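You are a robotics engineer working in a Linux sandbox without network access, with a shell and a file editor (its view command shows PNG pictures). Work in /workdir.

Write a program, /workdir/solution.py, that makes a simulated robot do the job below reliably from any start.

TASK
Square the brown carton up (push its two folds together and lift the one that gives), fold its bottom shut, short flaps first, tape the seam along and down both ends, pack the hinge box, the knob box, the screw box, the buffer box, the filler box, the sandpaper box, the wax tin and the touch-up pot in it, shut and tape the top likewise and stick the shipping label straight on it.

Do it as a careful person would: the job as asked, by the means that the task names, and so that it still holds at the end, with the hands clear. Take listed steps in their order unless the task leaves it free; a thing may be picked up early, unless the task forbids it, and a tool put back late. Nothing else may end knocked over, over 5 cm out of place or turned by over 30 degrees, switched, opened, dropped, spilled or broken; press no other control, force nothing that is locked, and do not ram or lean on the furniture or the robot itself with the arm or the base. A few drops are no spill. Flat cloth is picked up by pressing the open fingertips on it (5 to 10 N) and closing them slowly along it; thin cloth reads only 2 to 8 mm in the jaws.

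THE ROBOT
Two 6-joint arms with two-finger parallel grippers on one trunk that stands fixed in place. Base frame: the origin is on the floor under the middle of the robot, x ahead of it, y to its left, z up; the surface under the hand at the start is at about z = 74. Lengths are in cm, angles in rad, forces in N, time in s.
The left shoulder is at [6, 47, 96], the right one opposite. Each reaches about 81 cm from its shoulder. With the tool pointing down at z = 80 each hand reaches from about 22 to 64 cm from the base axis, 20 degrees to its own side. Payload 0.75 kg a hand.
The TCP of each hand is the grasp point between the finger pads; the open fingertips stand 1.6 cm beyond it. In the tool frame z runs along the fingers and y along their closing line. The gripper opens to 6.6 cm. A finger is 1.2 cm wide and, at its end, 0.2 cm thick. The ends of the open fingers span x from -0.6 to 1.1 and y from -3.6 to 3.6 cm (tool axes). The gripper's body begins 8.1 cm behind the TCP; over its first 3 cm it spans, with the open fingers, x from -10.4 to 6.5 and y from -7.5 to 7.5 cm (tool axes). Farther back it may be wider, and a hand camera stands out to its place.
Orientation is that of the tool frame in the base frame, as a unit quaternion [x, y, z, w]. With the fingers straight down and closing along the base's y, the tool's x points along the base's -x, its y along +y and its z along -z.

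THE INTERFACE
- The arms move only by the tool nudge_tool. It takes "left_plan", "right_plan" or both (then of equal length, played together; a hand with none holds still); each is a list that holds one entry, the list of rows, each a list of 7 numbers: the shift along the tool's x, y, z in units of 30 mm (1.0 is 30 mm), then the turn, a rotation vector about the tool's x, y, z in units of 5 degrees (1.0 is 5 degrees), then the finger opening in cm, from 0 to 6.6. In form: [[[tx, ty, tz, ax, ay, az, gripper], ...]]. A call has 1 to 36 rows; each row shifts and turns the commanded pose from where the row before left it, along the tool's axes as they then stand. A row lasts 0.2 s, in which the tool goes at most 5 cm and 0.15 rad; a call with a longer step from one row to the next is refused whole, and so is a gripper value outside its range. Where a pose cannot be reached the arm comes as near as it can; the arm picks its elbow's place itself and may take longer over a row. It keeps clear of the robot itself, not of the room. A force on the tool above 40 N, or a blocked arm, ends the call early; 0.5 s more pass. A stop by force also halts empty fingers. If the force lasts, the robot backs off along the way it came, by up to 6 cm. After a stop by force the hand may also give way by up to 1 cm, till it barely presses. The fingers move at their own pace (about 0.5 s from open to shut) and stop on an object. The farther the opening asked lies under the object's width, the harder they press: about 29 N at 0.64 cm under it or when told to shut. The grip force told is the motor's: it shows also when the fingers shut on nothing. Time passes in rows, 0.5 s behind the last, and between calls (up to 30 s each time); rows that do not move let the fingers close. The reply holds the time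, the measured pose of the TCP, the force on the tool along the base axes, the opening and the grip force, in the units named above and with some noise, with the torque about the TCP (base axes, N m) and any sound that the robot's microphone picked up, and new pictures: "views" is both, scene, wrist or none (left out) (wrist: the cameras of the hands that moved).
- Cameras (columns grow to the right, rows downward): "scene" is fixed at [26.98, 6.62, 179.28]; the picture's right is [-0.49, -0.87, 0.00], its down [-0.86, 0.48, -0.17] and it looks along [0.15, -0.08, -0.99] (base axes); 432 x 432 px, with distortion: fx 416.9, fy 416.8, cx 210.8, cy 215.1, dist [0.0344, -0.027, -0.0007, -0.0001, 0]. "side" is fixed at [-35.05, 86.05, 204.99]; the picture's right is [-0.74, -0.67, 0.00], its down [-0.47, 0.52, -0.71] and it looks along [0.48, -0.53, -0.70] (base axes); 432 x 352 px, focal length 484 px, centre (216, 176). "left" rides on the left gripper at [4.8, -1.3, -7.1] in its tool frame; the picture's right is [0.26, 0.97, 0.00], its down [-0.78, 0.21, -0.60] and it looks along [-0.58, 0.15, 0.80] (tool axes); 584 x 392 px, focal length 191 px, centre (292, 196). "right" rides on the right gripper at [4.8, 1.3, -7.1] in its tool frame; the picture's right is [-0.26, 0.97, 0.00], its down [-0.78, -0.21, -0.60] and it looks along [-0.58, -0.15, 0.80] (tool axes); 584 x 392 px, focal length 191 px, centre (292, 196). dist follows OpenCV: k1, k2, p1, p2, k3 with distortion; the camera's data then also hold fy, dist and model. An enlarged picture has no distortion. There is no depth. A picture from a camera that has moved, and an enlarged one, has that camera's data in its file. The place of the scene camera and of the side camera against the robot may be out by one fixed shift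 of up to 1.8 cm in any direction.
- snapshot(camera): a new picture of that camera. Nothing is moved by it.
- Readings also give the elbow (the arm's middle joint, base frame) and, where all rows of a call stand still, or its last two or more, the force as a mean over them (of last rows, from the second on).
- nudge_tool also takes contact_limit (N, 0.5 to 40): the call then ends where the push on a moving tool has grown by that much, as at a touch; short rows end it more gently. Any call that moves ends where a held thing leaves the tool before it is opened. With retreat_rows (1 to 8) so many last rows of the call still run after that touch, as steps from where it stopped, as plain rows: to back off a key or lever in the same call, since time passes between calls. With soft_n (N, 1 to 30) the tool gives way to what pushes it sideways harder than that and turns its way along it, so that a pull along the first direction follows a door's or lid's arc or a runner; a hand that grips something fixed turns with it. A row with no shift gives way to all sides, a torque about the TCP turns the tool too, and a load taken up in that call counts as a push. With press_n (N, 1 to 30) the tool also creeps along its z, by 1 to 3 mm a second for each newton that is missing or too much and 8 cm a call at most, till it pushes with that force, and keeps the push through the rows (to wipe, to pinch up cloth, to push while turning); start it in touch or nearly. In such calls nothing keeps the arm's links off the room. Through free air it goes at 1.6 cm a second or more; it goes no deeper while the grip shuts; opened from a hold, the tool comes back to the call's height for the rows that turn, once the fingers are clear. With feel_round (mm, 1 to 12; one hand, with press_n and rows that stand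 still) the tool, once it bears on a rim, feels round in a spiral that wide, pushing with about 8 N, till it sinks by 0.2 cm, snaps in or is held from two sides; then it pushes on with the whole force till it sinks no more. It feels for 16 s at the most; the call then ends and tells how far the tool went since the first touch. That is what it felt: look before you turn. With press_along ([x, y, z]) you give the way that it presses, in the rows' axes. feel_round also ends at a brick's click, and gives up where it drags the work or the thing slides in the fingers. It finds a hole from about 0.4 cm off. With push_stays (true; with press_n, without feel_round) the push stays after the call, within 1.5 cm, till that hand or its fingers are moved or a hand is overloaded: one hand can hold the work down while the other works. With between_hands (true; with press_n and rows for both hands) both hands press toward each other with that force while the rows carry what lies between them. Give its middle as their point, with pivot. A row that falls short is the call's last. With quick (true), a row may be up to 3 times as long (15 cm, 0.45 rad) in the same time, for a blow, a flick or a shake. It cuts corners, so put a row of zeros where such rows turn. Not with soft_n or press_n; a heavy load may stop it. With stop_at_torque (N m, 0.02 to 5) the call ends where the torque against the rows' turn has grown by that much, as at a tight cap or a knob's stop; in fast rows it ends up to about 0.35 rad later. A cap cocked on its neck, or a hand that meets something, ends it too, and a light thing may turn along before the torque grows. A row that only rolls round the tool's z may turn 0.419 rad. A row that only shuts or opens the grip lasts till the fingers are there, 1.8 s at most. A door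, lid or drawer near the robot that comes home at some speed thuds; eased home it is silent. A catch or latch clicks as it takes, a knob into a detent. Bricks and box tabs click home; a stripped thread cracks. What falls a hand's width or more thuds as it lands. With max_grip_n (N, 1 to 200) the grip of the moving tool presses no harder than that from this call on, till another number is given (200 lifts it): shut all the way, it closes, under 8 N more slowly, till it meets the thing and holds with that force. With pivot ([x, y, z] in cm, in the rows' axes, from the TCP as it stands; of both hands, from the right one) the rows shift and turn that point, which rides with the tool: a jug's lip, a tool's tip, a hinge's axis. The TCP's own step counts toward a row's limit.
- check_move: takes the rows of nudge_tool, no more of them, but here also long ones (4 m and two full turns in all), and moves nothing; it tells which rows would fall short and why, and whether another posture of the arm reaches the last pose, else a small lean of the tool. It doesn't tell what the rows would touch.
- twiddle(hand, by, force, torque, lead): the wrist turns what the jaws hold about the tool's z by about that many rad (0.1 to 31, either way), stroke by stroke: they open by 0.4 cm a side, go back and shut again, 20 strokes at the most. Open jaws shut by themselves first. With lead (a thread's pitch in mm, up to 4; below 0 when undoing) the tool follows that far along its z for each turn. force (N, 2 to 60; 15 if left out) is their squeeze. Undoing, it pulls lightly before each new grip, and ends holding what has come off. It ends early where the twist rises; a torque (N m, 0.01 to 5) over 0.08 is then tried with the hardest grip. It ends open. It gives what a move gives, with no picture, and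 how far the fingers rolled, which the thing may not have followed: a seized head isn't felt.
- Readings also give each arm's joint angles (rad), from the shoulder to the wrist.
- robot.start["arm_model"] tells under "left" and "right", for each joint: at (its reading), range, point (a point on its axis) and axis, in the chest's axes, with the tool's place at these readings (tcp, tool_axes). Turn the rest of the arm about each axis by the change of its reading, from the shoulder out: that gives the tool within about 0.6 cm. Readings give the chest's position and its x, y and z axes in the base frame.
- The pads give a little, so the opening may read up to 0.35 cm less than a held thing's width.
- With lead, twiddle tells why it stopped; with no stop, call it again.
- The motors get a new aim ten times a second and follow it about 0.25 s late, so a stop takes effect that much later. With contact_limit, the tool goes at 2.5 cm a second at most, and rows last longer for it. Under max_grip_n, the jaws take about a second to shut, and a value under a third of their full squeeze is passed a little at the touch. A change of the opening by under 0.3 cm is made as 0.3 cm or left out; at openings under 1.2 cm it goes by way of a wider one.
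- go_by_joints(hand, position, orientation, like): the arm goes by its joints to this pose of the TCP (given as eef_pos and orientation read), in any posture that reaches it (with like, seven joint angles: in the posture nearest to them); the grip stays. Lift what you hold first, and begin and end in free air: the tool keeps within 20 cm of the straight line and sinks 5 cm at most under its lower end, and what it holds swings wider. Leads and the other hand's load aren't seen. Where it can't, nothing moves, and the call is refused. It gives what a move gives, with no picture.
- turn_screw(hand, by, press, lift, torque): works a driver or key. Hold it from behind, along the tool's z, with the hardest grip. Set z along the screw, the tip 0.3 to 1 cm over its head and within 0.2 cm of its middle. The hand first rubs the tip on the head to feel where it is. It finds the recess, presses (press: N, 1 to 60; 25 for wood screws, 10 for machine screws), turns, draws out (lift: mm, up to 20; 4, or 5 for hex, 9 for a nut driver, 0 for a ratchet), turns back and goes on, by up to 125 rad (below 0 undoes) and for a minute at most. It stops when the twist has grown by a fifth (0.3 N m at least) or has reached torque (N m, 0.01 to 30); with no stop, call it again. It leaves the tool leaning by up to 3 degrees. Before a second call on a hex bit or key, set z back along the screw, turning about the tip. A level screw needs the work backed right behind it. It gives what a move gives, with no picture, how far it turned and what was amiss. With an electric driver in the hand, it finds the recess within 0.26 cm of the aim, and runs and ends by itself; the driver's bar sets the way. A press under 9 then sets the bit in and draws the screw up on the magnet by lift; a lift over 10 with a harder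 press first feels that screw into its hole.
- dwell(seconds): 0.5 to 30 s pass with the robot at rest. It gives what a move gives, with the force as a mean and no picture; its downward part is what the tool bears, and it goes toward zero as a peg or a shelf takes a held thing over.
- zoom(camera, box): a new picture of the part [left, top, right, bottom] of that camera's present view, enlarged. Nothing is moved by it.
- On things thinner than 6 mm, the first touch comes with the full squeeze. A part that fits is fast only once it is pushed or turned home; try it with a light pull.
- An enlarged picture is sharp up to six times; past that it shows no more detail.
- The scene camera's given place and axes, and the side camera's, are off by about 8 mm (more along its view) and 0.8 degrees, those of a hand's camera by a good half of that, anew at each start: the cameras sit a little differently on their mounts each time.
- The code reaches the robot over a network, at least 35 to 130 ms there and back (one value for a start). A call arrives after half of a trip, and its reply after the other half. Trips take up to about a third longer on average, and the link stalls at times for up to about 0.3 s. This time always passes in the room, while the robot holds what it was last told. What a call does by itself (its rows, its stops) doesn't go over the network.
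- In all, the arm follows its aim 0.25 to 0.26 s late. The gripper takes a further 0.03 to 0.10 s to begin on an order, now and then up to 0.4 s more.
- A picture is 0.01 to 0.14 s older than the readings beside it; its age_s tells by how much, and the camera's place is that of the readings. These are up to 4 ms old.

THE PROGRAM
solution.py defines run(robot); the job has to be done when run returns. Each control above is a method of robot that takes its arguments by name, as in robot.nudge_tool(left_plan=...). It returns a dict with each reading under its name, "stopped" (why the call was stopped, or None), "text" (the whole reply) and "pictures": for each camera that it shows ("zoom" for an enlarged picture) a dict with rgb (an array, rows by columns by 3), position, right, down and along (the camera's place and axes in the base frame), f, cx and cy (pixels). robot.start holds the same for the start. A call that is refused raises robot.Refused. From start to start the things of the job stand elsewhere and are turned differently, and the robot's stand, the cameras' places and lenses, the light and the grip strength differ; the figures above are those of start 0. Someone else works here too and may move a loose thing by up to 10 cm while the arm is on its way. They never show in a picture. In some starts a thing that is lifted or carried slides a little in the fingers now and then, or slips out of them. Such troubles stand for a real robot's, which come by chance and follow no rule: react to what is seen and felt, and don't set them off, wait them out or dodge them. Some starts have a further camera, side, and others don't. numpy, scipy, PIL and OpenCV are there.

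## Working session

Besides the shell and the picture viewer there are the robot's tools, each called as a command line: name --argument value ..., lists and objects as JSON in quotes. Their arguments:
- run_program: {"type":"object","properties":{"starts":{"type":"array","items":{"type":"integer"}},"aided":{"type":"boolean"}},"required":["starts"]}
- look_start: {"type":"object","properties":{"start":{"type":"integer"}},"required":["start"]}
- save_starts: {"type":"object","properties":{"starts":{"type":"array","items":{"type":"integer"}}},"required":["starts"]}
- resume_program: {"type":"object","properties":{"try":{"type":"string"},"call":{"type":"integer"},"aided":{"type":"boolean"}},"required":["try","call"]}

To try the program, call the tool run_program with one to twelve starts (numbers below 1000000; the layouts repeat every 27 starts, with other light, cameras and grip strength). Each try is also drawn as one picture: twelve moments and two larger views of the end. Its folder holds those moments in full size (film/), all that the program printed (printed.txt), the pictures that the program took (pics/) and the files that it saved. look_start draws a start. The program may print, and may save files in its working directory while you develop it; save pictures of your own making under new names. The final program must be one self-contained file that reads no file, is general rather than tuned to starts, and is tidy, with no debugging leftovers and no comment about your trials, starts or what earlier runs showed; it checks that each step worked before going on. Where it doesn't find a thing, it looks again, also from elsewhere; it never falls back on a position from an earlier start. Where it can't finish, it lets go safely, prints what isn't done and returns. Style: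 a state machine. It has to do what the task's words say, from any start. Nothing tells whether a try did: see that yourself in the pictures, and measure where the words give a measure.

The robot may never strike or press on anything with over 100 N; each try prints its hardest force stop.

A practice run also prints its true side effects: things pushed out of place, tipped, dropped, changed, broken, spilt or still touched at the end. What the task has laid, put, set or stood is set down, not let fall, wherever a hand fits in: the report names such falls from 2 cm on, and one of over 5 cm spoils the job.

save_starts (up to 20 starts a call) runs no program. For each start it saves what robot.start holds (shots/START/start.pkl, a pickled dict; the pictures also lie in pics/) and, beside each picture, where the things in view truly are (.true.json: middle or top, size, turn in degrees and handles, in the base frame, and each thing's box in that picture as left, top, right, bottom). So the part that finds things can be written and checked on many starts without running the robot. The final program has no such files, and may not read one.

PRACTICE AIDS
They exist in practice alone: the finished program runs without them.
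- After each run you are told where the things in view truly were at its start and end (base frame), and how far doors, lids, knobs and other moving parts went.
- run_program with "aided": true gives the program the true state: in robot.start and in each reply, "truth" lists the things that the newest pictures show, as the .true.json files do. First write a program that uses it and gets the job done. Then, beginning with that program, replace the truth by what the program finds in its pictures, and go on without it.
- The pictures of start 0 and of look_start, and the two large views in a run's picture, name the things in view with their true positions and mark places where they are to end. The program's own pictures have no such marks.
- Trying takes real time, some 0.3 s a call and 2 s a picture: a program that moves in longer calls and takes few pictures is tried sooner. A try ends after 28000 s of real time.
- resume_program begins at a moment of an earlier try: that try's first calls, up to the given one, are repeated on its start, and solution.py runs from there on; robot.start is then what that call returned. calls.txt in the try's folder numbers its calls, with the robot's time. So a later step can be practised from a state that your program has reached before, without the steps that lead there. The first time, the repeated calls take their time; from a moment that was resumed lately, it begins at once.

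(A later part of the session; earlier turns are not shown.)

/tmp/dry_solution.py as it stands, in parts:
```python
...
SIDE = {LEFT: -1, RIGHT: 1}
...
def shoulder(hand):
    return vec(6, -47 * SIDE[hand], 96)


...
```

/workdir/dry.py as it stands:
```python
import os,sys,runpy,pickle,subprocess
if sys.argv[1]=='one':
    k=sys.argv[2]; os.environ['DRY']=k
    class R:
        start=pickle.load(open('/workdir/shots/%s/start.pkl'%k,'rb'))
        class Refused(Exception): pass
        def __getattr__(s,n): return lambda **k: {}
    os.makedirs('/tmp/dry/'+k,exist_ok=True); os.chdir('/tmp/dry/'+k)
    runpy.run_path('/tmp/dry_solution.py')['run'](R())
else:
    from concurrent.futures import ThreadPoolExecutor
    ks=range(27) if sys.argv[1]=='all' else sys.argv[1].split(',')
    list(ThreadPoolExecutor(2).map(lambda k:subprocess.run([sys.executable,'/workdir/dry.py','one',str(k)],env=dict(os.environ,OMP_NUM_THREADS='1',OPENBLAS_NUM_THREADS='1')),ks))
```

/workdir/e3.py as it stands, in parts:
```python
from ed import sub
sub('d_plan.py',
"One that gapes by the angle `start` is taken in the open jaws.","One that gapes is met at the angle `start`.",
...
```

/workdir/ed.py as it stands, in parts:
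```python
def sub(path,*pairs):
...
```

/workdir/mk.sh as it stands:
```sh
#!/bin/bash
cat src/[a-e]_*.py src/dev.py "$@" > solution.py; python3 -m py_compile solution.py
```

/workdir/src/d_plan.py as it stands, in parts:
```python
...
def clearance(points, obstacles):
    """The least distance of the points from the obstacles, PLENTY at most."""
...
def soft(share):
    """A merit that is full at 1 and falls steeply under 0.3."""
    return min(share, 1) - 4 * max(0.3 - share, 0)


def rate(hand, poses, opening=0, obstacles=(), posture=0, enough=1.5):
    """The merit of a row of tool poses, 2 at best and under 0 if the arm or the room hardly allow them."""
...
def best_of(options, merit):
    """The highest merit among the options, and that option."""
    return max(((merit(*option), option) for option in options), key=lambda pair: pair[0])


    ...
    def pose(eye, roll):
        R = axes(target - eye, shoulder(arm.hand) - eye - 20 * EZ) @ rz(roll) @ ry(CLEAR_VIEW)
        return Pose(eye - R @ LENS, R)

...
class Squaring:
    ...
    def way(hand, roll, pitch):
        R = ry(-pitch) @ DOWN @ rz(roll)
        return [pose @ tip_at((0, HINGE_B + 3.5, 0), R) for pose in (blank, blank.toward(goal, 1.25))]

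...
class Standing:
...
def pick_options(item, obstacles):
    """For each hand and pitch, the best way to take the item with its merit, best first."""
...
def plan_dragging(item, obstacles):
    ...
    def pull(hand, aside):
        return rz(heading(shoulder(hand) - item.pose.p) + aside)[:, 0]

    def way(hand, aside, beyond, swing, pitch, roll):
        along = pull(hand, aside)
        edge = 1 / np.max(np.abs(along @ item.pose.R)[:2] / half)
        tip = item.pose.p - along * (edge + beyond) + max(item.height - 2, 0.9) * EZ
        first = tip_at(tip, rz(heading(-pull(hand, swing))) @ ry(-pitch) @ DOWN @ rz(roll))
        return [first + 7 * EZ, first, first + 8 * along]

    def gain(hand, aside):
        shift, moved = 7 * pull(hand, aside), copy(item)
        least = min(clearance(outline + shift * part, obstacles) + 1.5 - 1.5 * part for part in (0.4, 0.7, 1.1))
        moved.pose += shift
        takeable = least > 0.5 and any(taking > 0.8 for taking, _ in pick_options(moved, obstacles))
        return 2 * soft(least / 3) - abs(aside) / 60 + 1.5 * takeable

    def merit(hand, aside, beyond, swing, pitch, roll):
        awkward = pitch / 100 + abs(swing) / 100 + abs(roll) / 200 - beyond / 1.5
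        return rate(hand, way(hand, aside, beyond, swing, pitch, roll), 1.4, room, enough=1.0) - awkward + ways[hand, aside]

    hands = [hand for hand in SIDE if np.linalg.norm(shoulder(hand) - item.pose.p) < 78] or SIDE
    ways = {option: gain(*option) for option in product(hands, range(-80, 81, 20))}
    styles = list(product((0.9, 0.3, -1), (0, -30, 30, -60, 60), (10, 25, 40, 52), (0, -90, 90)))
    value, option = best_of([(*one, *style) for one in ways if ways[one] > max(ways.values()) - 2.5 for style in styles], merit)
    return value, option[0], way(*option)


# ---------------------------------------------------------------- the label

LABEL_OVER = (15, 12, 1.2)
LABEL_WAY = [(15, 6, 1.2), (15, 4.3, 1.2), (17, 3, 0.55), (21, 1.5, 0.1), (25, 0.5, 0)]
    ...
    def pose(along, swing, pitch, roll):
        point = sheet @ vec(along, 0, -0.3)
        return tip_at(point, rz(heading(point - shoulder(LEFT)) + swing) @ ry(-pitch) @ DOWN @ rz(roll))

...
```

```bash
cd /workdir; for s in 142 145 150 161 141 139; do echo == $s; awk '/^STATE clear/{f=1} f' runs/094_start$s/log.txt | grep -E "plan_drag|drag:|TROUBLE|FAIL|NOTE|SEARCH|SEE|pick_opt|ROUTE" | sed 's/ (the readings are.*//'| cut -c1-170 | head -16; done
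```

```text
== 142
  PLAN pick_options buffer box [61. 17.] 3 1.1s
  PLAN pick_options buffer box [58. 12.] 15 1.0s
  PLAN pick_options buffer box [58. 10.] 15 0.8s
  PLAN pick_options buffer box [59. 8.] 13 0.8s
  PLAN pick_options buffer box [61. 6.] 8 0.9s
  PLAN plan_dragging buffer box 3.88 left tip [2.58 1.42 0.9 ] pull [-7.01 -3.86 0. ] z [0.55 -0.33 -0.77] y [0.52 0.86 0. ] 5.3s
  SEE buffer box True m0.97 moved 0.2 err [-0.5 -0.5] 1
15 41 drag:1954 l [61.6 8.9 76.5] e[0.7 0.1 1.6] F[10 -4 0] g1.4
16 43 drag:1956 l [60.9 8.8 82.3] e[0. -0. 0.4] F[1 0 -4] g1.4
  SEE buffer box True m0.98 moved 0.7 err [-0.2 -0.4] 0
  PLAN pick_options buffer box [59. 8.] 12 0.7s
  SEE buffer box True m0.99 moved 0.1 err [-0.3 -0.4] -1
  SEE buffer box True m0.98 moved 0.4 err [-0. -0.6] -0
  NOTE taken after 0
== 145
  PLAN pick_options screw box [62. 17.] 14 0.8s
  PLAN pick_options screw box [60. 16.] 14 0.9s
  PLAN pick_options screw box [58. 12.] 2 0.7s
  PLAN pick_options screw box [57. 9.] 11 0.6s
  PLAN pick_options screw box [58. 7.] 14 0.7s
  PLAN pick_options screw box [60. 5.] 9 0.9s
  PLAN plan_dragging screw box 1.26 left tip [2.69 2.96 0.9 ] pull [-5.38 -5.92 0. ] z [0.64 -0.03 -0.77] y [0.04 1. 0. ] 5.8s
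  SEE screw box True m1.00 moved 0.3 err [-0.4 -0. ] -2
12 39 drag:1954 l [62.3 7. 77.1] e[0.8 -0.2 2.1] F[8 -5 2] g1.4
13 40 drag:1956 l [61.3 6.8 82.1] e[-0.1 -0.3 0.2] F[1 0 -5] g1.4
  SEE screw box True m0.99 moved 0.2 err [-0.4 -0. ] -0
  PLAN pick_options screw box [59. 4.] 8 0.7s
  SEE screw box True m1.00 moved 0.5 err [0.1 -0.1] -0
  NOTE 25 put_down:2009 stopped in row 6 (left hand): the force on the tool changed by as much as was asked; the commanded pose now lies on the row's line, as far along a
  SEE screw box True m0.97 moved 0.4 err [0.1 -0.1] -0
  NOTE taken after 0
== 150
  PLAN pick_options screw box [69. 19.] 2 1.3s
  PLAN pick_options screw box [67. 19.] 11 1.2s
  PLAN pick_options screw box [64. 19.] 16 1.0s
  PLAN pick_options screw box [62. 17.] 16 0.9s
  PLAN plan_dragging screw box 2.55 left tip [-0.01 -3.78 0.9 ] pull [0.01 8. 0. ] z [0.56 -0.32 -0.77] y [0.5 0.87 0. ] 5.1s
  SEARCH screw box True [66.5 11.96] -> [64.5 5.25] [0. 0.] 0
  SEE screw box True m1.00 moved 0.0 err [0. 0.] 0
  PLAN pick_options screw box [64. 5.] 0 0.7s
  PLAN pick_options screw box [68. 12.] 0 0.6s
  PLAN pick_options screw box [65. 12.] 3 0.5s
  PLAN plan_dragging screw box -0.38 left tip [-1.74 -3.64 0.9 ] pull [3.45 7.22 0. ] z [0.52 -0.37 -0.77] y [0.58 0.81 0. ] 1.3s
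TROUBLE clear 14 the screw box is out of reach [2771, 1939]
  SEE flat carton True m0.88 moved 0.0 err [0.3 -0.1] -0
  PLAN pick_options screw box [68. 12.] 0 0.3s
  PLAN pick_options screw box [65. 12.] 3 0.3s
  PLAN plan_dragging screw box -0.38 left tip [-1.74 -3.64 0.9 ] pull [3.45 7.22 0. ] z [0.52 -0.37 -0.77] y [0.58 0.81 0. ] 0.9s
== 161
  PLAN pick_options filler box [60. 3.] 0 0.5s
  PLAN plan_dragging filler box -0.55 left tip [3.06 3.19 0.9 ] pull [-5.54 -5.77 0. ] z [0.53 -0.36 -0.77] y [0.64 -0.43 0.64] 0.9s
TROUBLE clear 8 the filler box is out of reach [2769, 1949]
  SEE flat carton True m0.94 moved 0.6 err [0. -0.7] 1
  PLAN pick_options filler box [60. 3.] 0 0.7s
  PLAN plan_dragging filler box -0.01 left tip [3.06 3.19 0.9 ] pull [-5.54 -5.77 0. ] z [0.53 -0.36 -0.77] y [0.64 -0.43 0.64] 1.5s
TROUBLE clear 15 the filler box is out of reach [2769, 1949]
  SEE flat carton True m0.94 moved 0.1 err [0. -0.8] 1
  PLAN pick_options filler box [60. 3.] 0 0.8s
  PLAN plan_dragging filler box -0.01 left tip [3.06 3.19 0.9 ] pull [-5.54 -5.77 0. ] z [0.53 -0.36 -0.77] y [0.64 -0.43 0.64] 1.6s
TROUBLE clear 20 the filler box is out of reach [2769, 1949]
== 141
  PLAN pick_options filler box [66. 19.] 7 0.8s
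  PLAN pick_options filler box [64. 19.] 17 0.8s
  PLAN pick_options filler box [61. 19.] 17 0.7s
  PLAN plan_dragging filler box 3.27 left tip [-0.09 -4.61 0.9 ] pull [0.16 8. 0. ] z [0.31 -0.56 -0.77] y [0.88 0.48 0. ] 2.6s
  SEE filler box True m0.98 moved 0.5 err [-0.5 0.7] 2
12 37 drag:1954 l [63.9 15.2 76.5] e[0.5 -0.4 1.6] F[5 -4 2] g1.4
13 38 drag:1956 l [63.4 15.8 81.8] e[0.1 0.1 -0.1] F[-2 0 -3] g1.4
  SEE filler box True m1.00 moved 0.7 err [-0.3 0.4] 1
  PLAN pick_options filler box [64. 20.] 17 1.3s
  SEE filler box True m1.00 moved 0.3 err [-0.6 0.5] 1
  SEE filler box True m1.00 moved 0.2 err [-0.4 0.2] 2
  NOTE taken after 0
== 139
  PLAN pick_options hinge box [34. 17.] 17 0.8s
  SEE hinge box True m0.99 moved 0.1 err [-0.3 0.2] 1
  SEE hinge box True m0.99 moved 0.1 err [-0.3 0.2] 0
  PLAN pick_options buffer box [33. 22.] 17 2.4s
  PLAN plan_dragging buffer box 1.48 left tip [1.89 0.95 0.9 ] pull [-7.15 -3.58 0. ] z [0.57 0.29 -0.77] y [-0.68 -0.34 -0.64] 2.8s
  SEE buffer box True m0.96 moved 0.2 err [-0.5 0.7] 1
27 62 drag:1954 l [34.9 22.3 76.6] e[1.1 -0.4 1.7] F[8 0 11] g1.1
28 64 drag:1956 l [33.6 22.7 81.8] e[-0.1 -0. -0.1] F[1 1 -4] g1.4
  SEE buffer box True m0.95 moved 0.6 err [-0.4 0.7] 1
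  PLAN pick_options buffer box [32. 22.] 16 1.1s
  SEE buffer box True m0.99 moved 0.3 err [-0.6 0.4] 1
  SEE buffer box True m0.99 moved 0.5 err [-0.4 0.5] 0
  NOTE taken after 0
```

```bash
cd /workdir; cat > /tmp/e5.py <<'E'
import sys; sys.path.insert(0,'/workdir')
from ed import sub
sub('d_plan.py',
('    def gain(hand, aside):','# ---------------------------------------------------------------- the label'),'''    def gain(hand, aside):
        shift, moved = 7 * pull(hand, aside), copy(item)
        least = min(clearance(outline + shift * part, obstacles) + 1.5 - 1.5 * part for part in (0.4, 0.7, 1.1))
        if least < 0.2:
            return -10
        moved.pose += shift
        return 3 + 2 * soft(least / 3) - abs(aside) / 60 + 2 * any(taking > 0.8 for taking, _ in pick_options(moved, obstacles))

    def merit(hand, aside, beyond, swing, pitch, roll):
        reach = rate(hand, way(hand, aside, beyond, swing, pitch, roll), 1.4, room, enough=1.0)
        awkward = pitch / 100 + abs(swing) / 100 + abs(roll) / 200 - beyond / 1.5
        return reach if reach < 0 else reach + gains[hand, aside] - awkward + 2

    hands = [hand for hand in SIDE if np.linalg.norm(shoulder(hand) - item.pose.p) < 78] or SIDE
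    gains = {option: gain(*option) for option in product(hands, range(-80, 81, 20))}
    styles = list(product((0.9, 0.3, -1), (0, -30, 30, -60, 60), (10, 25, 40, 52), (0, -90, 90)))
    value, option = best_of([(*one, *style) for one in gains if gains[one] > 0 or one[1] == 0 for style in styles], merit)
    return value, option[0], way(*option)


''')
E
python3 /tmp/e5.py; sleep 200; cat /tmp/dry_all.txt | grep -v stow:; grep -h plan_pinning /tmp/dry/*/log.txt | awk '{printf "%s ",$3}'; pgrep -f dry.py | wc -l
```

```text
drag:1954 left/buffer box: 7 10
drag:1954 left/filler box: 26
drag:1954 left/screw box: 15
drag:1956 left/buffer box: 7 10
drag:1956 left/filler box: 26
drag:1956 left/screw box: 15
fetch_gun:2221 right/tape gun: 8 11 16 25 26
pick:1984 left/knob box: 19
pick:1984 left/sandpaper box: 8
stand:2160 left/robot's stand: 2 3 4 5 8 9 12 17 18 19 22 23 24 25
take_label:2404 right/shipping label: 0 1 2 3 4 5 6 7 8 9 10 11 13 14 15 17 18 21 22 23 24
turn_over:2299 right slack: 6 15
turn_over:2299 right/shipping label: 22
turn_over:2299 right/tape gun: 16 26
turn_over:2302 right slack: 6 15
turn_over:2302 right/tape gun: 16 26
2.93 2.93 2.93 2.87 2.93 2.93 2.93 2.65 2.94 3.40 2.93 2.93 2.93 2.93 2.93 2.93 2.93 3.02 2.93 2.94 2.93 2.93 2.93 2.65 2.93 2.93 2.93 0
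```

```bash
cd /workdir && cat x.py && cat dr.sh && (time ./dr.sh 15,26 | grep -v stow: | tail -30)
```

```text
TRUE_ROLLER=True
STOP_AT=None
CUT=1350
PATIENCE=6
#!/bin/bash
# dr.sh starts : dry runs, warnings grouped
cat /workdir/src/[a-e]_*.py /workdir/src/dev.py /workdir/x0.py > /tmp/dry_solution.py; python3 dry.py $1; cd /tmp/dry; L=$( [ $1 = all ] && seq 0 26 || echo $1 | tr , ' ')
for k in $L; do grep -E '^FAIL|^TROUBLE' $k/log.txt | cut -c1-140 | sed "s/^/$k /"; grep WARN $k/log.txt | sed -E 's/ at [0-9]+\/[0-9]+//g; s/ q=\[[^]]*\]//g; s/ -?[0-9.]+(;|$)/\1/g; s/ +WARN //' | sort -u | sed "s/$/@$k/"; done | awk -F@ 'NF==1{print;next}{a[$1]=a[$1]" "$2}END{for(k in a)print k":"a[k]}' | sort | cut -c1-170
drag:1956 left/filler box: 26
drag:1956 left/screw box: 15
drag:1958 left/filler box: 26
drag:1958 left/screw box: 15
fetch_gun:2223 right/tape gun: 26
take_label:2406 right/shipping label: 15
turn_over:2301 right slack: 15
turn_over:2301 right/tape gun: 26
turn_over:2304 right slack: 15
turn_over:2304 right/tape gun: 26
real	0m29.662s
user	0m56.593s
sys	0m0.254s
```

```bash
cd /workdir && cat src/dev.py && wc src/*.py && cat sm.sh
```

```text
# ---- development helpers
import pickle, time, os, sys, types, traceback
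_mod=types.ModuleType('devmod'); sys.modules['devmod']=_mod
for _k,_v in list(globals().items()):
    if isinstance(_v,type) and _v.__module__==__name__: _v.__module__='devmod'; setattr(_mod,_k,_v)
np.set_printoptions(precision=2,suppress=True,linewidth=250)
DRY=os.environ.get('DRY')
LOG=open('log.txt','w',buffering=1)
def say(*a): print(re.sub(r'\[ +','[',re.sub(r'(?<=\S) +',' ',' '.join(map(str,a)))),file=LOG)
NAMES={'flat carton':'brown carton','tape gun':'red tape gun'}
class Rec:
    def __init__(s,robot):
        s.r=robot; s.start=robot.start; s.Refused=robot.Refused; s.n=0; s.truth={}; s.see(robot.start); s.clock=0
    def see(s,r):
        s.clock=r.get('clock',getattr(s,'clock',0))
        for t in r.get('truth') or []: s.truth[t['name']]=dict(t,n=s.n)
    def __getattr__(s,name):
        if name.startswith('__'): raise AttributeError
        f=getattr(s.r,name)
        def g(**k):
            r=f(**k); s.n+=1; s.see(r); return r
        return g
def logged(name,show):
    f=globals()[name]
    def g(*a,**k):
        t=time.time(); r=f(*a,**k); say('  PLAN',name,show(r,*a),'%.1fs'%(time.time()-t)); return r
    globals()[name]=g
logged('plan_squaring',lambda r,*a:'%.2f slide %s shift %s x %s stop %s lead %s'%(r[0],(a[0].inv()@r[1].blank).p[:2],r[1].shift,r[1].x,r[1].stop_style,r[1].lead_style))
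logged('plan_standing',lambda r,*a:'%.2f lift %s early %s yaw %s swing %.0f'%(r[0],r[1].lift,r[1].early,r[1].goal.values[2],np.degrees(np.arcsin(-r[1].pinch.R[1,2]))))
logged('plan_gun_grip',lambda r,*a:'off %.0f'%r.gap(GUN_GRIP)[1])
logged('plan_pinning',lambda r,*a:'%.2f %s'%(r[0],r[1].R[:,2]))
logged('plan_label',lambda r,*a:'%.2f %s'%r)
logged('plan_packing',lambda r,i,pk,f,pl,o:'%s %.2f %s %s at %s best pick %.2f'%(i.name,r[0],r[1] and tuple(r[1]),r[2],np.round(pl,1),pk[0][0] if pk else -9))
logged('pick_options',lambda r,i,*a:'%s %s %d'%(i.name,i.pose.p[:2].round(),len(r)))
logged('plan_setting_aside',lambda r,i,*a:'%s %.2f %s %s -> %s'%(i.name,r[0],r[1] and tuple(r[1]),i.pose.p[:2].round(),r[2] and r[2].p[:2]))
logged('plan_dragging',lambda r,i,*a:'%s %.2f %s tip %s pull %s z %s y %s'%(i.name,r[0],r[1],r[2][1].ahead(TIP).p-i.pose.p,r[2][2].p-r[2][1].p,r[2][1].R[:,2],r[2][1].R[:,1]))
_route=route
def route(arm,goal,obstacles):
    t=time.time(); p=_route(arm,goal,obstacles)
    c=[clearance(arm_points(arm.hand,q,arm.grip,arm.load),obstacles) for q in p]; k=int(np.argmin(c))
    if c[k]<.7 or time.time()-t>2:
        P=arm_points(arm.hand,p[k],arm.grip,arm.load); say('  ROUTE',arm.hand,'room %.1f at %d/%d'%(c[k],k,len(p)),min(obstacles,key=lambda o:o.distance(P).min()).name,'%.1fs'%(time.time()-t))
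    return p
class DevMotion(Motion):
    job=None
    def trace(s,paths,**o):
        w=[]
        for h,p in paths.items():
            p=np.array(p); sl=[slack(q) for q in p]; k=int(np.argmin(sl))
            if sl[k]<2 or p[:,2].max()>164: w.append('%s slack %.0f at %d/%d q=%s'%(h,sl[k],k,len(p),np.round(p[k])))
            if np.abs(p[:,4]).min()<8 and sys._getframe(1).f_code.co_name=='move': w.append('%s singular %.0f'%(h,np.abs(p[:,4]).min()))
        if DRY and sys._getframe(1).f_code.co_name=='move':
            n=len(p); low={}; j=s.job; W=j.obstacles(j.carton,j.blank)+[BENCH_TOP] if j.state not in('pack','take_label') else j.obstacles()
            for k in range(0,n):
                pts={h:arm_points(h,paths[h][k] if h in paths else a.q,a.grip,a.load if j.state=='tape' else None) for h,a in s.arms.items()}
                for h in paths:
                    for B in W:
                        d=clearance(pts[h],[B])
                        if d<low.get((h,B.name),(-1.05 if B.name=='bench' and j.state in('square','open_up','clear') else .3,))[0]: low[h,B.name]=(d,k)
                if np.linalg.norm(pts[LEFT].mean(0)-pts[RIGHT].mean(0))<35:
                    d=cKDTree(pts[LEFT]).query(pts[RIGHT],distance_upper_bound=3)[0].min()
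                    if d<low.get(('hands',''),(1.2,))[0]: low['hands','']=(d,k)
            w+=['%s/%s %.1f at %d/%d'%(*key,*v,n) for key,v in low.items()]
        if w: say('  WARN',where(),'; '.join(w))
        return super().trace(paths,**o)
    def play(s,commands,**o):
        if DRY:
            for h in commands:
                a=s.arms[h]; a.joints=a.aim.copy(); a.command=commands[h][-1]; a.reported=forward(h,a.joints); a.opening=a.grip
            s.robot.n+=1; s.robot.clock+=.2*len(commands[h])+.6; s.heard.update(['snap']*where().startswith('tear_off')); return
        r=super().play(commands,**o); t=''
        for h in commands:
            a=s.arms[h]; t+=' %s %s e%s F%s g%.1f'%(h[0],np.round(a.tip,1),np.round(a.pose.p-a.goal.p,1),np.round(a.force).astype(int),a.opening)
            if a.load is not None: t+=' G%.0f'%s.reply[h+'_gripper_force']+(' T%s'%np.round(s.reply[h+'_wrist_torque'],2))*(s.job.state=='tape')
        extra=[l for l in s.reply['text'].split('\n') if not re.match(r'(left|right)_(eef_pos|orientation|force|wrist_torque|opening|gripper_force|joint angles|elbow|mean force):|chest|clock|stops so|(left|right) joints allow',l)]
        say(s.robot.n,'%.0f'%s.reply['clock'],where(),t,*extra)
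        if any('heard' in l and not re.fullmatch(r'heard: (rip|snap)',l) for l in extra) or r: say('  NOTE',s.robot.n,where(),*extra)
        return r
def where():
    f=sys._getframe(1); skip=('play','trace','move','go','push','travel','where','swing','jaws','roll','lead','press','_press','lower','carry','look_at','view_carton')
    while f.f_code.co_name in skip: f=f.f_back
    return '%s:%d'%(f.f_code.co_name,f.f_lineno)
class DevJob(Job):
    state=''
    def __init__(s,robot):
        super().__init__(Rec(robot)); s.motion=DevMotion(s.robot); s.arms=s.motion.arms; s.motion.job=s
    def true(s,name,fresh=12):
        t=s.robot.truth.get(NAMES.get(name,name)); return t if t and t['n']>=s.robot.n-fresh else None
    def err(s,thing):
        t=s.true(thing.name,30)
        if not t or thing.pose is None: return '?'
        yaw=t['yaw']+90*(thing.name in('flat carton','shipping label'))
        return '%s %.0f'%(np.round(thing.pose.p[:2]-t['centre'][:2],1),wrap(thing.yaw-yaw,90 if 'knob' in thing.name else 180)*(not getattr(thing,'round',0)))
    def carton_truth(s,c):
        t=s.true('brown carton')
        if not t: return '?'
        T={k[13:]:v['now'] for k,v in s.robot.truth.items() if 'now' in v and v['n']>=s.robot.n-12}
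        w=[f(T[k]) for k,f in(('right wall',float),('left wall',float),('back wall',lambda v:180-v)) if k in T]
        front=c.panels()[2]; mid=(front[0]+front[1])/2; mid=mid-c.top.R[:,2]*HIGH
        if c.stance==UPRIGHT: mid=c.top@vec(WIDE,0,-HIGH)
        m='top' if c.stance==UPRIGHT else 'bottom'; order=('back','front') if c.stance==UPRIGHT else ('front','back')
        return 'err %s yaw %.0f tilt %s wall %s/%.0f flaps %s / %s'%(np.round(mid-t['centre'],1),wrap(c.values[2]-t['yaw']-90,180),t['tilt'],w[:1],90-c.shear,[T.get('%s %s flap'%(k,m)) for k in('right','left',*order)],np.round(c.flaps))
    def keep(s,tag,views,*more):
        with open('views.pkl','ab') as f:
            out=[]
            for v in views:
                u=copy(v); u.colours=None; u.arm=copy(v.arm); u.rgb=cv2.imencode('.png',v.rgb)[1]; out.append(u)
            pickle.dump((tag,s.robot.n,out,more,s.robot.truth),f)
    def save(s):
        d={k:v for k,v in vars(s).items() if k not in('robot','motion')}
        if s.clutter is not None:
            if not os.path.exists('clutter.pkl'): pickle.dump(s.clutter,open('clutter.pkl','wb'))
            d.pop('clutter'); d['fixed']=[b for b in s.fixed if b is not s.clutter]
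        with open('state.pkl','ab') as f: pickle.dump((s.robot.n,d),f)
    def restore(s,run,n):
        f=open('/workdir/runs/%s/state.pkl'%run,'rb')
        while 1:
            k,d=pickle.load(f)
            if k==n: break
        vars(s).update(d); s.motion.arms=s.arms; s.robot.n=n; s.clutter=pickle.load(open('/workdir/runs/%s/clutter.pkl'%run,'rb'))
        s.fixed.append(s.clutter)
        if 'clock' in s.robot.start: s.motion.take(s.robot.start)
    def search(s,thing,views,near=None):
        before=thing.pose; r=super().search(thing,views,near)
        if before is not None: say('  SEARCH',thing.name,r,before.p[:2],'->',thing.pose.p[:2],s.err(thing))
        return r
    def follow(s,thing,views):
        before=thing.pose; m=refit(views,thing)[1]; r=super().follow(thing,views)
        say('  SEE',thing.name,r,'m%.2f'%m,'moved %.1f'%thing.pose.gap(before)[0],'err',s.err(thing))
        if len(views)<9 or thing is s.blank: s.keep('follow',views,thing)
        return r
    def check_stowed(s,item,hand):
        super().check_stowed(item,hand); t=s.true(item.name)
        say('  STOWED',item.name,s.packed[item.name].p,'true',t and (np.round(s.carton.foot.inv()@t['centre'],1),wrap(t['yaw']-s.carton.values[2]-90,180).round(),t['tilt']))
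    def bears_down(s,h,*a):
        r=super().bears_down(h,*a) or bool(DRY); say('  BEARS',r,'%.2f'%(s.arms[h].pose.p-s.arms[h].goal.p)[2],s.arms[h].force)
        return r and not (SABOTAGE and s.state=='open_up')
    def squeeze(s):
        F=super().squeeze(); L,R=s.arms.values(); say('  SQUEEZE %.0f %.2f'%(F,np.linalg.norm(L.tip-R.tip)-np.linalg.norm(L.goal.ahead(TIP).p-R.goal.ahead(TIP).p))); return F
JOB=[None]
_fit_carton=fit_carton
def fit_carton(views,guesses,loose=(12,12,12,12)):
    j=JOB[0]; t=time.time(); c,m=_fit_carton(views,guesses,loose); say('  CARTON',j.state,c.stance,len(views),'m%.2f'%m,np.round(c.values[:3],1),j.carton_truth(c),'%.1fs'%(time.time()-t))
    j.keep('carton',views,guesses,loose,c); return c,m
_fit_held_gun=fit_held_gun
def fit_held_gun(view,last):
    j=JOB[0]; x,m=_fit_held_gun(view,last); j.held=x,m
    if not last.any(): say('  GUN m%.2f'%m,x)
    if m<.45 or not last.any(): j.keep('gun',[view],last,x)
    return x,m
_press=Taping.press
def press(s,stretch,cm):
    r=_press(s,stretch,cm); j=s.worker; o=''; snap='BROKEN' if s.broken else ''
    if DRY:
        r=(cm%2==0) and (stretch is not SEAM or cm>0) or stretch is SEAM and cm==23; r=r if stretch is not FAR_END else cm%2==1; s.lengths+=r; s.silent*=not r; s.down=cm*(stretch is FAR_END); return r
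    if j.robot.truth and TRUE_ROLLER and (stretch is not SEAM or cm in(0,6,12,18,23) or s.silent>1):
        t=j.true('tape gun',0); c=j.true('brown carton',400)
        if t and c:
            G=j.arms[RIGHT].pose@s.hanging.inv(); d=unit(np.array(t['centre'])-t['handles'][0]); z=unit(G.R[:,2]-d*(d@G.R[:,2])); T=Pose(t['centre'],axes(z,turn(z,-10.36)@d))
            yaw=j.carton.values[2]; yaw+=wrap(c['yaw']+90-yaw,180); C=Pose(c['centre'],rz(yaw))@Pose((-WIDE if j.carton.stance==UPRIGHT else WIDE,0,HIGH)); o=C.inv()@(T@ROLLER)
            a=C.R.T@T.R[:,0]; o='%.1f,%.1f,%.1f,s%.0f'%(*o,s.seat[2])
    say('  TAPE','NSF'[[stretch is x for x in(NEAR_END,SEAM,FAR_END)].index(True)],'%g'%cm,'%.1f'%s.aside,'%.2f'%s.deeper,'RIP' if r else '-',s.lengths,snap or '.',o or '.','trim',s.trim,'seat',s.seat,'m%.2f'%j.held[1],'est',s.roller(held_gun(*s.seat))); return r
Taping.press=press
TRUE_ROLLER=False
class DryJob(DevJob):
    def survey(s):
        import json,glob
        T={t['name']:t for f in glob.glob('/workdir/shots/%s/pics/*.true.json'%DRY) for t in json.load(open(f))['things']}
        T.update(pickle.load(open('/workdir/extra.pkl','rb')).get(int(DRY),{}))
        c=T['brown carton']; s.blank.pose=K=on_table(*c['centre'][:2],wrap(c['yaw']+90,180))
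        g=T.get('red tape gun'); s.gun.pose=on_table(*g['centre'][:2],g['yaw']) if g else on_table(max(K.p[0],40)+5,K.p[1]-41+min(0,5-heading(K.R[:,0]))*.2,10)
        l=T['shipping label']; s.label.pose=on_table(*l['centre'][:2],l['yaw']+90)
        for n,i in s.items.items(): i.pose=on_table(*T[n]['centre'][:2],T[n]['yaw'])
        r=([t['centre'] for n,t in T.items() if n=='end rail']+[(0,min((32.5,37.5,42.5),key=lambda y:abs(y-46-K.p[1])))])[0]; dx=5*(int(DRY) in(6,15)); y=r[1]
        C=s.clutter=Clutter.__new__(Clutter); cells=np.moveaxis(np.indices(C.CELLS),0,-1)+C.low
        front=max(69+dx,max(i.pose.p[0] for i in s.items.values() if abs(i.pose.p[1]-y+35)<24)+3.3)
        B=[Block('',Pose((45.5+dx,y,74)),(10,4.5,4)),Block('',Pose((30.5+dx,y+4,74)),(2.2,7.5,3)),Block('',Pose((front+15,y-38,74)),(15,20,40)),Block('',Pose((45+dx,y+25,74)),(9,14,4))]+[Block('',Pose((x+dx,y,74)),(1.5,2.8,21)) for x in(39,45.5,52)]
        solid=np.min([b.distance(cells) for b in B],axis=0)<0
        C.field=np.float32(ndimage.distance_transform_edt(~solid)-ndimage.distance_transform_edt(solid))-.5
        C.inland=ndimage.distance_transform_edt((cells[:,:,0,0]>22+dx)&(cells[:,:,0,1]>y-97))
        s.choose_workplace(); s.fixed.append(C)
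        for h,a in s.arms.items(): a.joints=postures(h,SURVEY[-1][h==RIGHT])[0][0]; a.aim=a.joints.copy()
        return 'clear'
    def snap(s,hand): return None
    def see(s,*hands): return [None]
    def locate(s,thing,views=()): pass
    def holds(s,*a): return True
    def squeeze(s): return 22
    def lower(s,h,r): s.push(**{h:r})
    def gives(s,plan,h):
        a=np.r_[0:31:5]; s.push(left=list(map(plan.stop,a)),right=list(map(plan.lead,a))); return True
    def check_stowed(s,*a): pass
    def save(s): pass
if DRY:
    def fit_carton(views,guesses,loose=None):
        if len(views)<2: say('  WARN',JOB[0].state,'views',len(views))
        return guesses[0],1
    Taping.firm_up=lambda s,st:0
    def fit_held_gun(view,last): return vec(0,0,float(os.environ.get('SWING',0))*last.any()+1e-3,0),1
    def refit(views,thing): return thing.pose,1
RESUME={}
STOP_AT=os.environ.get("STOP")
def run(robot):
    job=JOB[0]=(DryJob if DRY else DevJob)(robot); job.state='survey'
    k=int(re.search(r'start(\d+)',os.getcwd()).group(1)) if not DRY else 0
    job.number=k
    if k in RESUME and not DRY: job.restore(*RESUME[k])
    visits=Counter()
    try:
        while job.state not in('done',STOP_AT) and job.robot.clock<CUT:
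            visits[job.state]+=1
            if visits[job.state]>min(MOST_VISITS.get(job.state,6),PATIENCE if job.state=='recover' else 99):
                job.state='done' if job.state=='give_up' else 'give_up'; continue
            job.save(); say('STATE',job.state,job.robot.n,'t %.0f'%job.robot.clock)
            try: job.state=getattr(job,job.state)()
            except (Trouble,robot.Refused) as e:
                say('TROUBLE',job.state,job.robot.n,e,[f.lineno for f in traceback.extract_tb(e.__traceback__)[1:3]])
                if DRY: raise
                job.robot.snapshot(camera='scene'); job.state=job.state if job.state=='give_up' else 'recover'
    except Exception as e:
        say('FAIL',job.state,job.robot.n,repr(e),'' if isinstance(e,Trouble) else traceback.format_exc())
    if not DRY: job.robot.snapshot(camera='scene')
    say('END',job.state,job.robot.n,'t %.0f'%job.robot.clock,job.undone)
PATIENCE=3
CUT=1250
SABOTAGE={}
   395   1906  15411 src/a_base.py
   155   1034   7249 src/b_shapes.py
   437   2640  21567 src/c_vision.py
   585   4116  28939 src/d_plan.py
   228    968  14962 src/dev.py
   962   5137  47514 src/e_job.py
    38    121   1977 src/kin.py
    31     98   1784 src/x0.py
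  2831  16020 139403 total
#!/bin/bash
# sm.sh runprefix : short summary
for d in $(ls -d runs/$1*_start* | sort -t t -k3 -n); do echo "== ${d#runs/} $(awk '/^STATE/{if($2!=p){if(c>1)printf "x%d",c; printf " %s",$2;c=0};c++;p=$2}' $d/log.txt | sed 's/ survey//; s/ fold_short fold_long/ FOLD/g; s/ fetch_gun tape return_gun check_seam/ TAPE/g; s/ take_label lay_label press_label finish/ LABEL/; s/ open_up assess/ OPEN/g; s/ recover/ R/g' | cut -c1-300) | $(grep -E '^END' $d/log.txt | cut -d' ' -f2-5) | wall $(grep 'CARTON assess lying' $d/log.txt | sed -E 's/.*wall \[([0-9]*).*/\1/' | head -6| tr '\n' ' ')"; grep -E "^TROUBLE|^FAIL|NOTE${2:+|$2}" $d/log.txt | grep -vE "NOTE.*(passed its limit|heard: snap, rip)" | sed 's/ (the readings are.*//; s/the force on the tool passed its limit at//; s/stopped in //' | cut -c1-130 | head -${3:-5}; done
```

```bash
cd /workdir && ./mk.sh x.py && cp -r src src_c21 && tail -5 solution.py
```

```text
SABOTAGE={}
TRUE_ROLLER=True
STOP_AT=None
CUT=1350
PATIENCE=6
```

run_program --starts '[163,164,165,167,170,173,174,176,178,179,177,188]' --aided true

```text
start 163: the program ran to its end; ended at 1094 s after 567 calls; force stops 0; side effects: none; picture: runs/095_start163/film.png
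truly, at the start (base frame, cm): brown carton middle [41.0, -3.5, 74.2], turned -90.0 degrees; hinge box middle [53.2, 28.5, 75.8], turned -135.0 degrees; brown carton inside top [36.5, -3.5, 82.8], turned -90.0 degrees; knob box middle [30.6, 30.6, 76.0], turned 10.0 degrees; screw box middle [56.7, 14.4, 75.4], turned 150.0 degrees; buffer box middle [44.0, 25.9, 75.1], turned 17.0 degrees; filler box middle [35.1, 19.7, 75.1], turned 167.0 degrees; sandpaper box middle [65.5, 31.8, 75.2], turned 60.0 degrees; wax tin middle [64.8, 9.2, 75.3], turned -169.0 degrees; touch-up pot middle [44.4, 33.7, 76.0], turned 79.0 degrees; shipping label middle [65.5, -28.0, 81.5], turned -90.0 degrees; end rail middle [39.0, 42.5, 84.3], turned -90.0 degrees; middle rail middle [45.5, 42.5, 84.3], turned -90.0 degrees; brown carton left bottom flap middle [32.0, 0.0, 74.9], turned to 0.0 degrees (shut 90.0, open 0.0); brown carton front bottom flap middle [31.6, -3.5, 74.2], turned to 0.0 degrees (shut 90.0, open 0.0); brown carton left wall middle [41.0, 0.0, 74.9], turned to 2.0 degrees (shut 90.0, open 0.0)
truly, at the end (base frame, cm): brown carton middle [41.7, -1.4, 79.2], turned -37.0 degrees; hinge box middle [38.7, -5.5, 76.3], turned 143.0 degrees; brown carton inside top [36.4, -8.3, 74.8], turned -37.0 degrees; knob box middle [34.2, -11.6, 76.3], turned -39.0 degrees; screw box middle [34.7, -11.5, 79.7], turned 142.0 degrees; buffer box middle [32.2, -0.7, 75.8], turned 141.0 degrees; filler box middle [28.8, -6.8, 75.8], turned -37.0 degrees; sandpaper box middle [45.3, -10.0, 76.0], turned -32.0 degrees; wax tin middle [42.0, -16.9, 76.0], turned 171.0 degrees; touch-up pot middle [38.1, -5.2, 80.1], turned -46.0 degrees; shipping label middle [38.6, -5.6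, 84.6], turned -126.0 degrees; end rail middle [39.0, 42.5, 84.3], turned -90.0 degrees; middle rail middle [45.5, 42.5, 84.3], turned -90.0 degrees; pin hinge middle [30.5, 39.7, 76.0], turned -90.0 degrees; brown carton back top flap middle [34.0, -12.0, 84.3], turned to 89.9 degrees (shut 90.0, open 0.0); end rail middle [52.0, 42.5, 84.3], turned -90.0 degrees
truly, parts that move: brown carton left bottom flap turns from 90 (shut) to 0 (open) degrees: 0 at the start, 0 to 172 on the way, 89.7 at the end; brown carton front bottom flap turns from 90 (shut) to 0 (open) degrees: 0 at the start, -1.4 to 90.6 on the way, 90 at the end; brown carton left wall turns from 90 (shut) to 0 (open) degrees: 2 at the start, 2 to 90.6 on the way, 88.9 at the end; brown carton back bottom flap turns from 90 (shut) to 0 (open) degrees: 0 at the start, -2.5 to 90.8 on the way, 90.3 at the end; brown carton right bottom flap turns from 90 (shut) to 0 (open) degrees: -0 at the start, -0 to 172 on the way, 89.7 at the end; brown carton back wall turns from 90 (shut) to 0 (open) degrees: 178 at the start, 45 to 178 on the way, 91.1 at the end; brown carton right top flap turns from 90 (shut) to 0 (open) degrees: -0 at the start, -0 to 140.9 on the way, 90 at the end; brown carton back top flap turns from 90 (shut) to 0 (open) degrees: 0 at the start, 0 to 90.3 on the way, 89.9 at the end

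start 164: the program ran to its end; ended at 1201 s after 674 calls; force stops 0; side effects: none; picture: runs/095_start164/film.png
truly, at the start (base frame, cm): brown carton middle [41.0, -3.5, 74.2], turned -90.0 degrees; hinge box middle [37.1, 13.9, 75.8], turned -92.0 degrees; brown carton inside top [36.5, -3.5, 82.8], turned -90.0 degrees; knob box middle [27.5, 25.7, 76.0], turned 158.0 degrees; screw box middle [65.2, 21.4, 75.4], turned -83.0 degrees; buffer box middle [35.7, 29.5, 75.1], turned -169.0 degrees; filler box middle [52.3, 16.1, 75.1], turned -78.0 degrees; sandpaper box middle [47.8, 30.5, 75.2], turned -45.0 degrees; wax tin middle [61.5, -5.5, 75.3], turned -15.0 degrees; touch-up pot middle [36.5, 22.1, 76.0], turned -11.0 degrees; shipping label middle [65.5, -28.0, 81.5], turned -90.0 degrees; end rail middle [39.0, 42.5, 84.3], turned -90.0 degrees; middle rail middle [45.5, 42.5, 84.3], turned -90.0 degrees; end rail middle [52.0, 42.5, 84.3], turned -90.0 degrees; brown carton front bottom flap middle [31.6, -3.5, 74.2], turned to 0.0 degrees (shut 90.0, open 0.0); brown carton left bottom flap middle [32.0, 0.0, 74.9], turned to 0.0 degrees (shut 90.0, open 0.0)
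truly, at the end (base frame, cm): brown carton middle [40.8, -0.7, 79.2], turned -35.0 degrees; hinge box middle [37.7, -5.3, 76.1], turned 146.0 degrees; brown carton inside top [35.8, -7.8, 74.8], turned -35.0 degrees; screw box middle [33.6, -11.2, 79.7], turned 145.0 degrees; buffer box middle [31.0, -0.7, 75.8], turned -38.0 degrees; filler box middle [27.7, -6.8, 75.8], turned 143.0 degrees; sandpaper box middle [44.2, -9.2, 76.0], turned 144.0 degrees; wax tin middle [40.9, -15.8, 76.0], turned -82.0 degrees; touch-up pot middle [37.2, -4.7, 80.1], turned -100.0 degrees; shipping label middle [37.9, -5.0, 84.6], turned -124.0 degrees; end rail middle [39.0, 42.5, 84.3], turned -90.0 degrees; middle rail middle [45.5, 42.5, 84.3], turned -90.0 degrees; brown carton back top flap middle [33.4, -11.4, 84.3], turned to 90.0 degrees (shut 90.0, open 0.0); pin hinge middle [30.5, 39.7, 76.0], turned -90.0 degrees; brown carton back wall middle [30.9, -14.9, 79.2], turned to 90.4 degrees (shut 90.0, open 0.0); brown carton right top flap middle [42.3, -12.4, 83.9], turned to 90.0 degrees (shut 90.0, open 0.0)
truly, parts that move: brown carton front bottom flap turns from 90 (shut) to 0 (open) degrees: 0 at the start, 0 to 90.6 on the way, 90 at the end; brown carton left bottom flap turns from 90 (shut) to 0 (open) degrees: 0 at the start, 0 to 172 on the way, 89.7 at the end; brown carton back bottom flap turns from 90 (shut) to 0 (open) degrees: 0 at the start, -2.6 to 90.9 on the way, 90.3 at the end; brown carton back wall turns from 90 (shut) to 0 (open) degrees: 178 at the start, 45 to 178 on the way, 90.4 at the end; brown carton right bottom flap turns from 90 (shut) to 0 (open) degrees: -0 at the start, -0 to 172 on the way, 89.8 at the end; brown carton right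 wall turns from 90 (shut) to 0 (open) degrees: 2 at the start, 2 to 135 on the way, 89.6 at the end; brown carton right top flap turns from 90 (shut) to 0 (open) degrees: -0 at the start, -0 to 139.7 on the way, 90 at the end; brown carton back top flap turns from 90 (shut) to 0 (open) degrees: 0 at the start, 0 to 90.3 on the way, 90 at the end

start 165: the program ran to its end; ended at 1361 s after 749 calls; force stops 0; side effects: kit label is still touched; picture: runs/095_start165/film.png
truly, at the start (base frame, cm): brown carton middle [36.4, -2.0, 74.2], turned -87.0 degrees; hinge box middle [32.6, 17.6, 75.8], turned -41.0 degrees; brown carton inside top [31.9, -2.3, 82.8], turned -87.0 degrees; knob box middle [35.3, 30.6, 76.0], turned 110.0 degrees; screw box middle [41.1, 20.0, 75.4], turned 84.0 degrees; buffer box middle [48.2, 21.7, 75.1], turned -13.0 degrees; filler box middle [61.9, 7.4, 75.1], turned -67.0 degrees; sandpaper box middle [45.5, 33.6, 75.2], turned 173.0 degrees; wax tin middle [61.7, -6.9, 75.3], turned 124.0 degrees; touch-up pot middle [60.0, 35.8, 76.0], turned -13.0 degrees; shipping label middle [68.3, -30.4, 81.5], turned -102.0 degrees; brown carton back wall middle [37.4, -19.0, 75.2], turned to 178.0 degrees (shut 90.0, open 0.0); brown carton left wall middle [36.2, 1.5, 74.9], turned to 2.0 degrees (shut 90.0, open 0.0); brown carton front bottom flap middle [27.0, -2.6, 74.2], turned to 0.0 degrees (shut 90.0, open 0.0); brown carton back bottom flap middle [28.0, -19.5, 75.2], turned to 0.0 degrees (shut 90.0, open 0.0); brown carton left bottom flap middle [27.2, 1.0, 74.9], turned to 0.0 degrees (shut 90.0, open 0.0)
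truly, at the end (base frame, cm): brown carton middle [41.2, -1.4, 79.2], turned -35.0 degrees; hinge box middle [38.5, -5.3, 76.3], turned -30.0 degrees; brown carton inside top [36.3, -8.6, 74.8], turned -35.0 degrees; knob box middle [34.1, -11.8, 76.3], turned 56.0 degrees; screw box middle [33.3, -11.4, 79.7], turned -35.0 degrees; buffer box middle [45.6, -10.2, 75.8], turned -35.0 degrees; filler box middle [27.5, -7.5, 75.8], turned 144.0 degrees; sandpaper box middle [40.6, -15.8, 76.0], turned -35.0 degrees; wax tin middle [31.2, -1.0, 76.0], turned -140.0 degrees; touch-up pot middle [37.3, -5.1, 80.1], turned -47.0 degrees; shipping label middle [63.6, -30.6, 91.6], turned -101.0 degrees; label feeder middle [70.8, -30.9, 77.7], turned -102.0 degrees; brown carton right wall middle [46.3, -15.5, 79.2], turned to 89.6 degrees (shut 90.0, open 0.0); red tape gun middle [47.1, -44.5, 76.9], turned 12.0 degrees; brown carton right top flap middle [42.8, -13.1, 83.9], turned to 90.0 degrees (shut 90.0, open 0.0); brown carton right bottom flap middle [42.8, -13.1, 74.5], turned to 89.8 degrees (shut 90.0, open 0.0)
truly, parts that move: brown carton back wall turns from 90 (shut) to 0 (open) degrees: 178 at the start, 45 to 178 on the way, 90.4 at the end; brown carton left wall turns from 90 (shut) to 0 (open) degrees: 2 at the start, 2 to 90.9 on the way, 89.6 at the end; brown carton front bottom flap turns from 90 (shut) to 0 (open) degrees: 0 at the start, -1.4 to 90.6 on the way, 90 at the end; brown carton back bottom flap turns from 90 (shut) to 0 (open) degrees: 0 at the start, -2.5 to 90.7 on the way, 90.2 at the end; brown carton left bottom flap turns from 90 (shut) to 0 (open) degrees: 0 at the start, -1.3 to 172 on the way, 89.8 at the end; brown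 carton right bottom flap turns from 90 (shut) to 0 (open) degrees: -0 at the start, -0 to 172 on the way, 89.8 at the end; brown carton right wall turns from 90 (shut) to 0 (open) degrees: 2 at the start, 2 to 135 on the way, 89.6 at the end; brown carton right top flap turns from 90 (shut) to 0 (open) degrees: -0 at the start, -0 to 140.8 on the way, 90 at the end

start 167: the program ran to its end; ended at 1125 s after 607 calls; force stops 0; side effects: none; picture: runs/095_start167/film.png
truly, at the start (base frame, cm): brown carton middle [38.2, -15.1, 74.2], turned -81.0 degrees; hinge box middle [32.6, 6.7, 75.8], turned 67.0 degrees; brown carton inside top [33.8, -15.7, 82.8], turned -81.0 degrees; knob box middle [31.7, 17.4, 76.0], turned -95.0 degrees; screw box middle [42.0, 2.9, 75.4], turned -90.0 degrees; buffer box middle [41.9, 14.5, 75.1], turned 49.0 degrees; filler box middle [49.8, 4.8, 75.1], turned 4.0 degrees; sandpaper box middle [53.0, 18.5, 75.2], turned -65.0 degrees; wax tin middle [64.3, -24.8, 75.3], turned 6.0 degrees; touch-up pot middle [65.4, 27.2, 76.0], turned -12.0 degrees; shipping label middle [68.1, -35.9, 81.5], turned -102.0 degrees; brown carton left wall middle [37.7, -11.6, 74.9], turned to 2.0 degrees (shut 90.0, open 0.0); brown carton left bottom flap middle [28.8, -12.9, 74.9], turned to 0.0 degrees (shut 90.0, open 0.0); brown carton front bottom flap middle [28.9, -16.5, 74.2], turned to 0.0 degrees (shut 90.0, open 0.0); brown carton back wall middle [40.7, -31.9, 75.2], turned to 178.0 degrees (shut 90.0, open 0.0); brown carton left top flap middle [46.6, -10.3, 74.9], turned to 0.0 degrees (shut 90.0, open 0.0)
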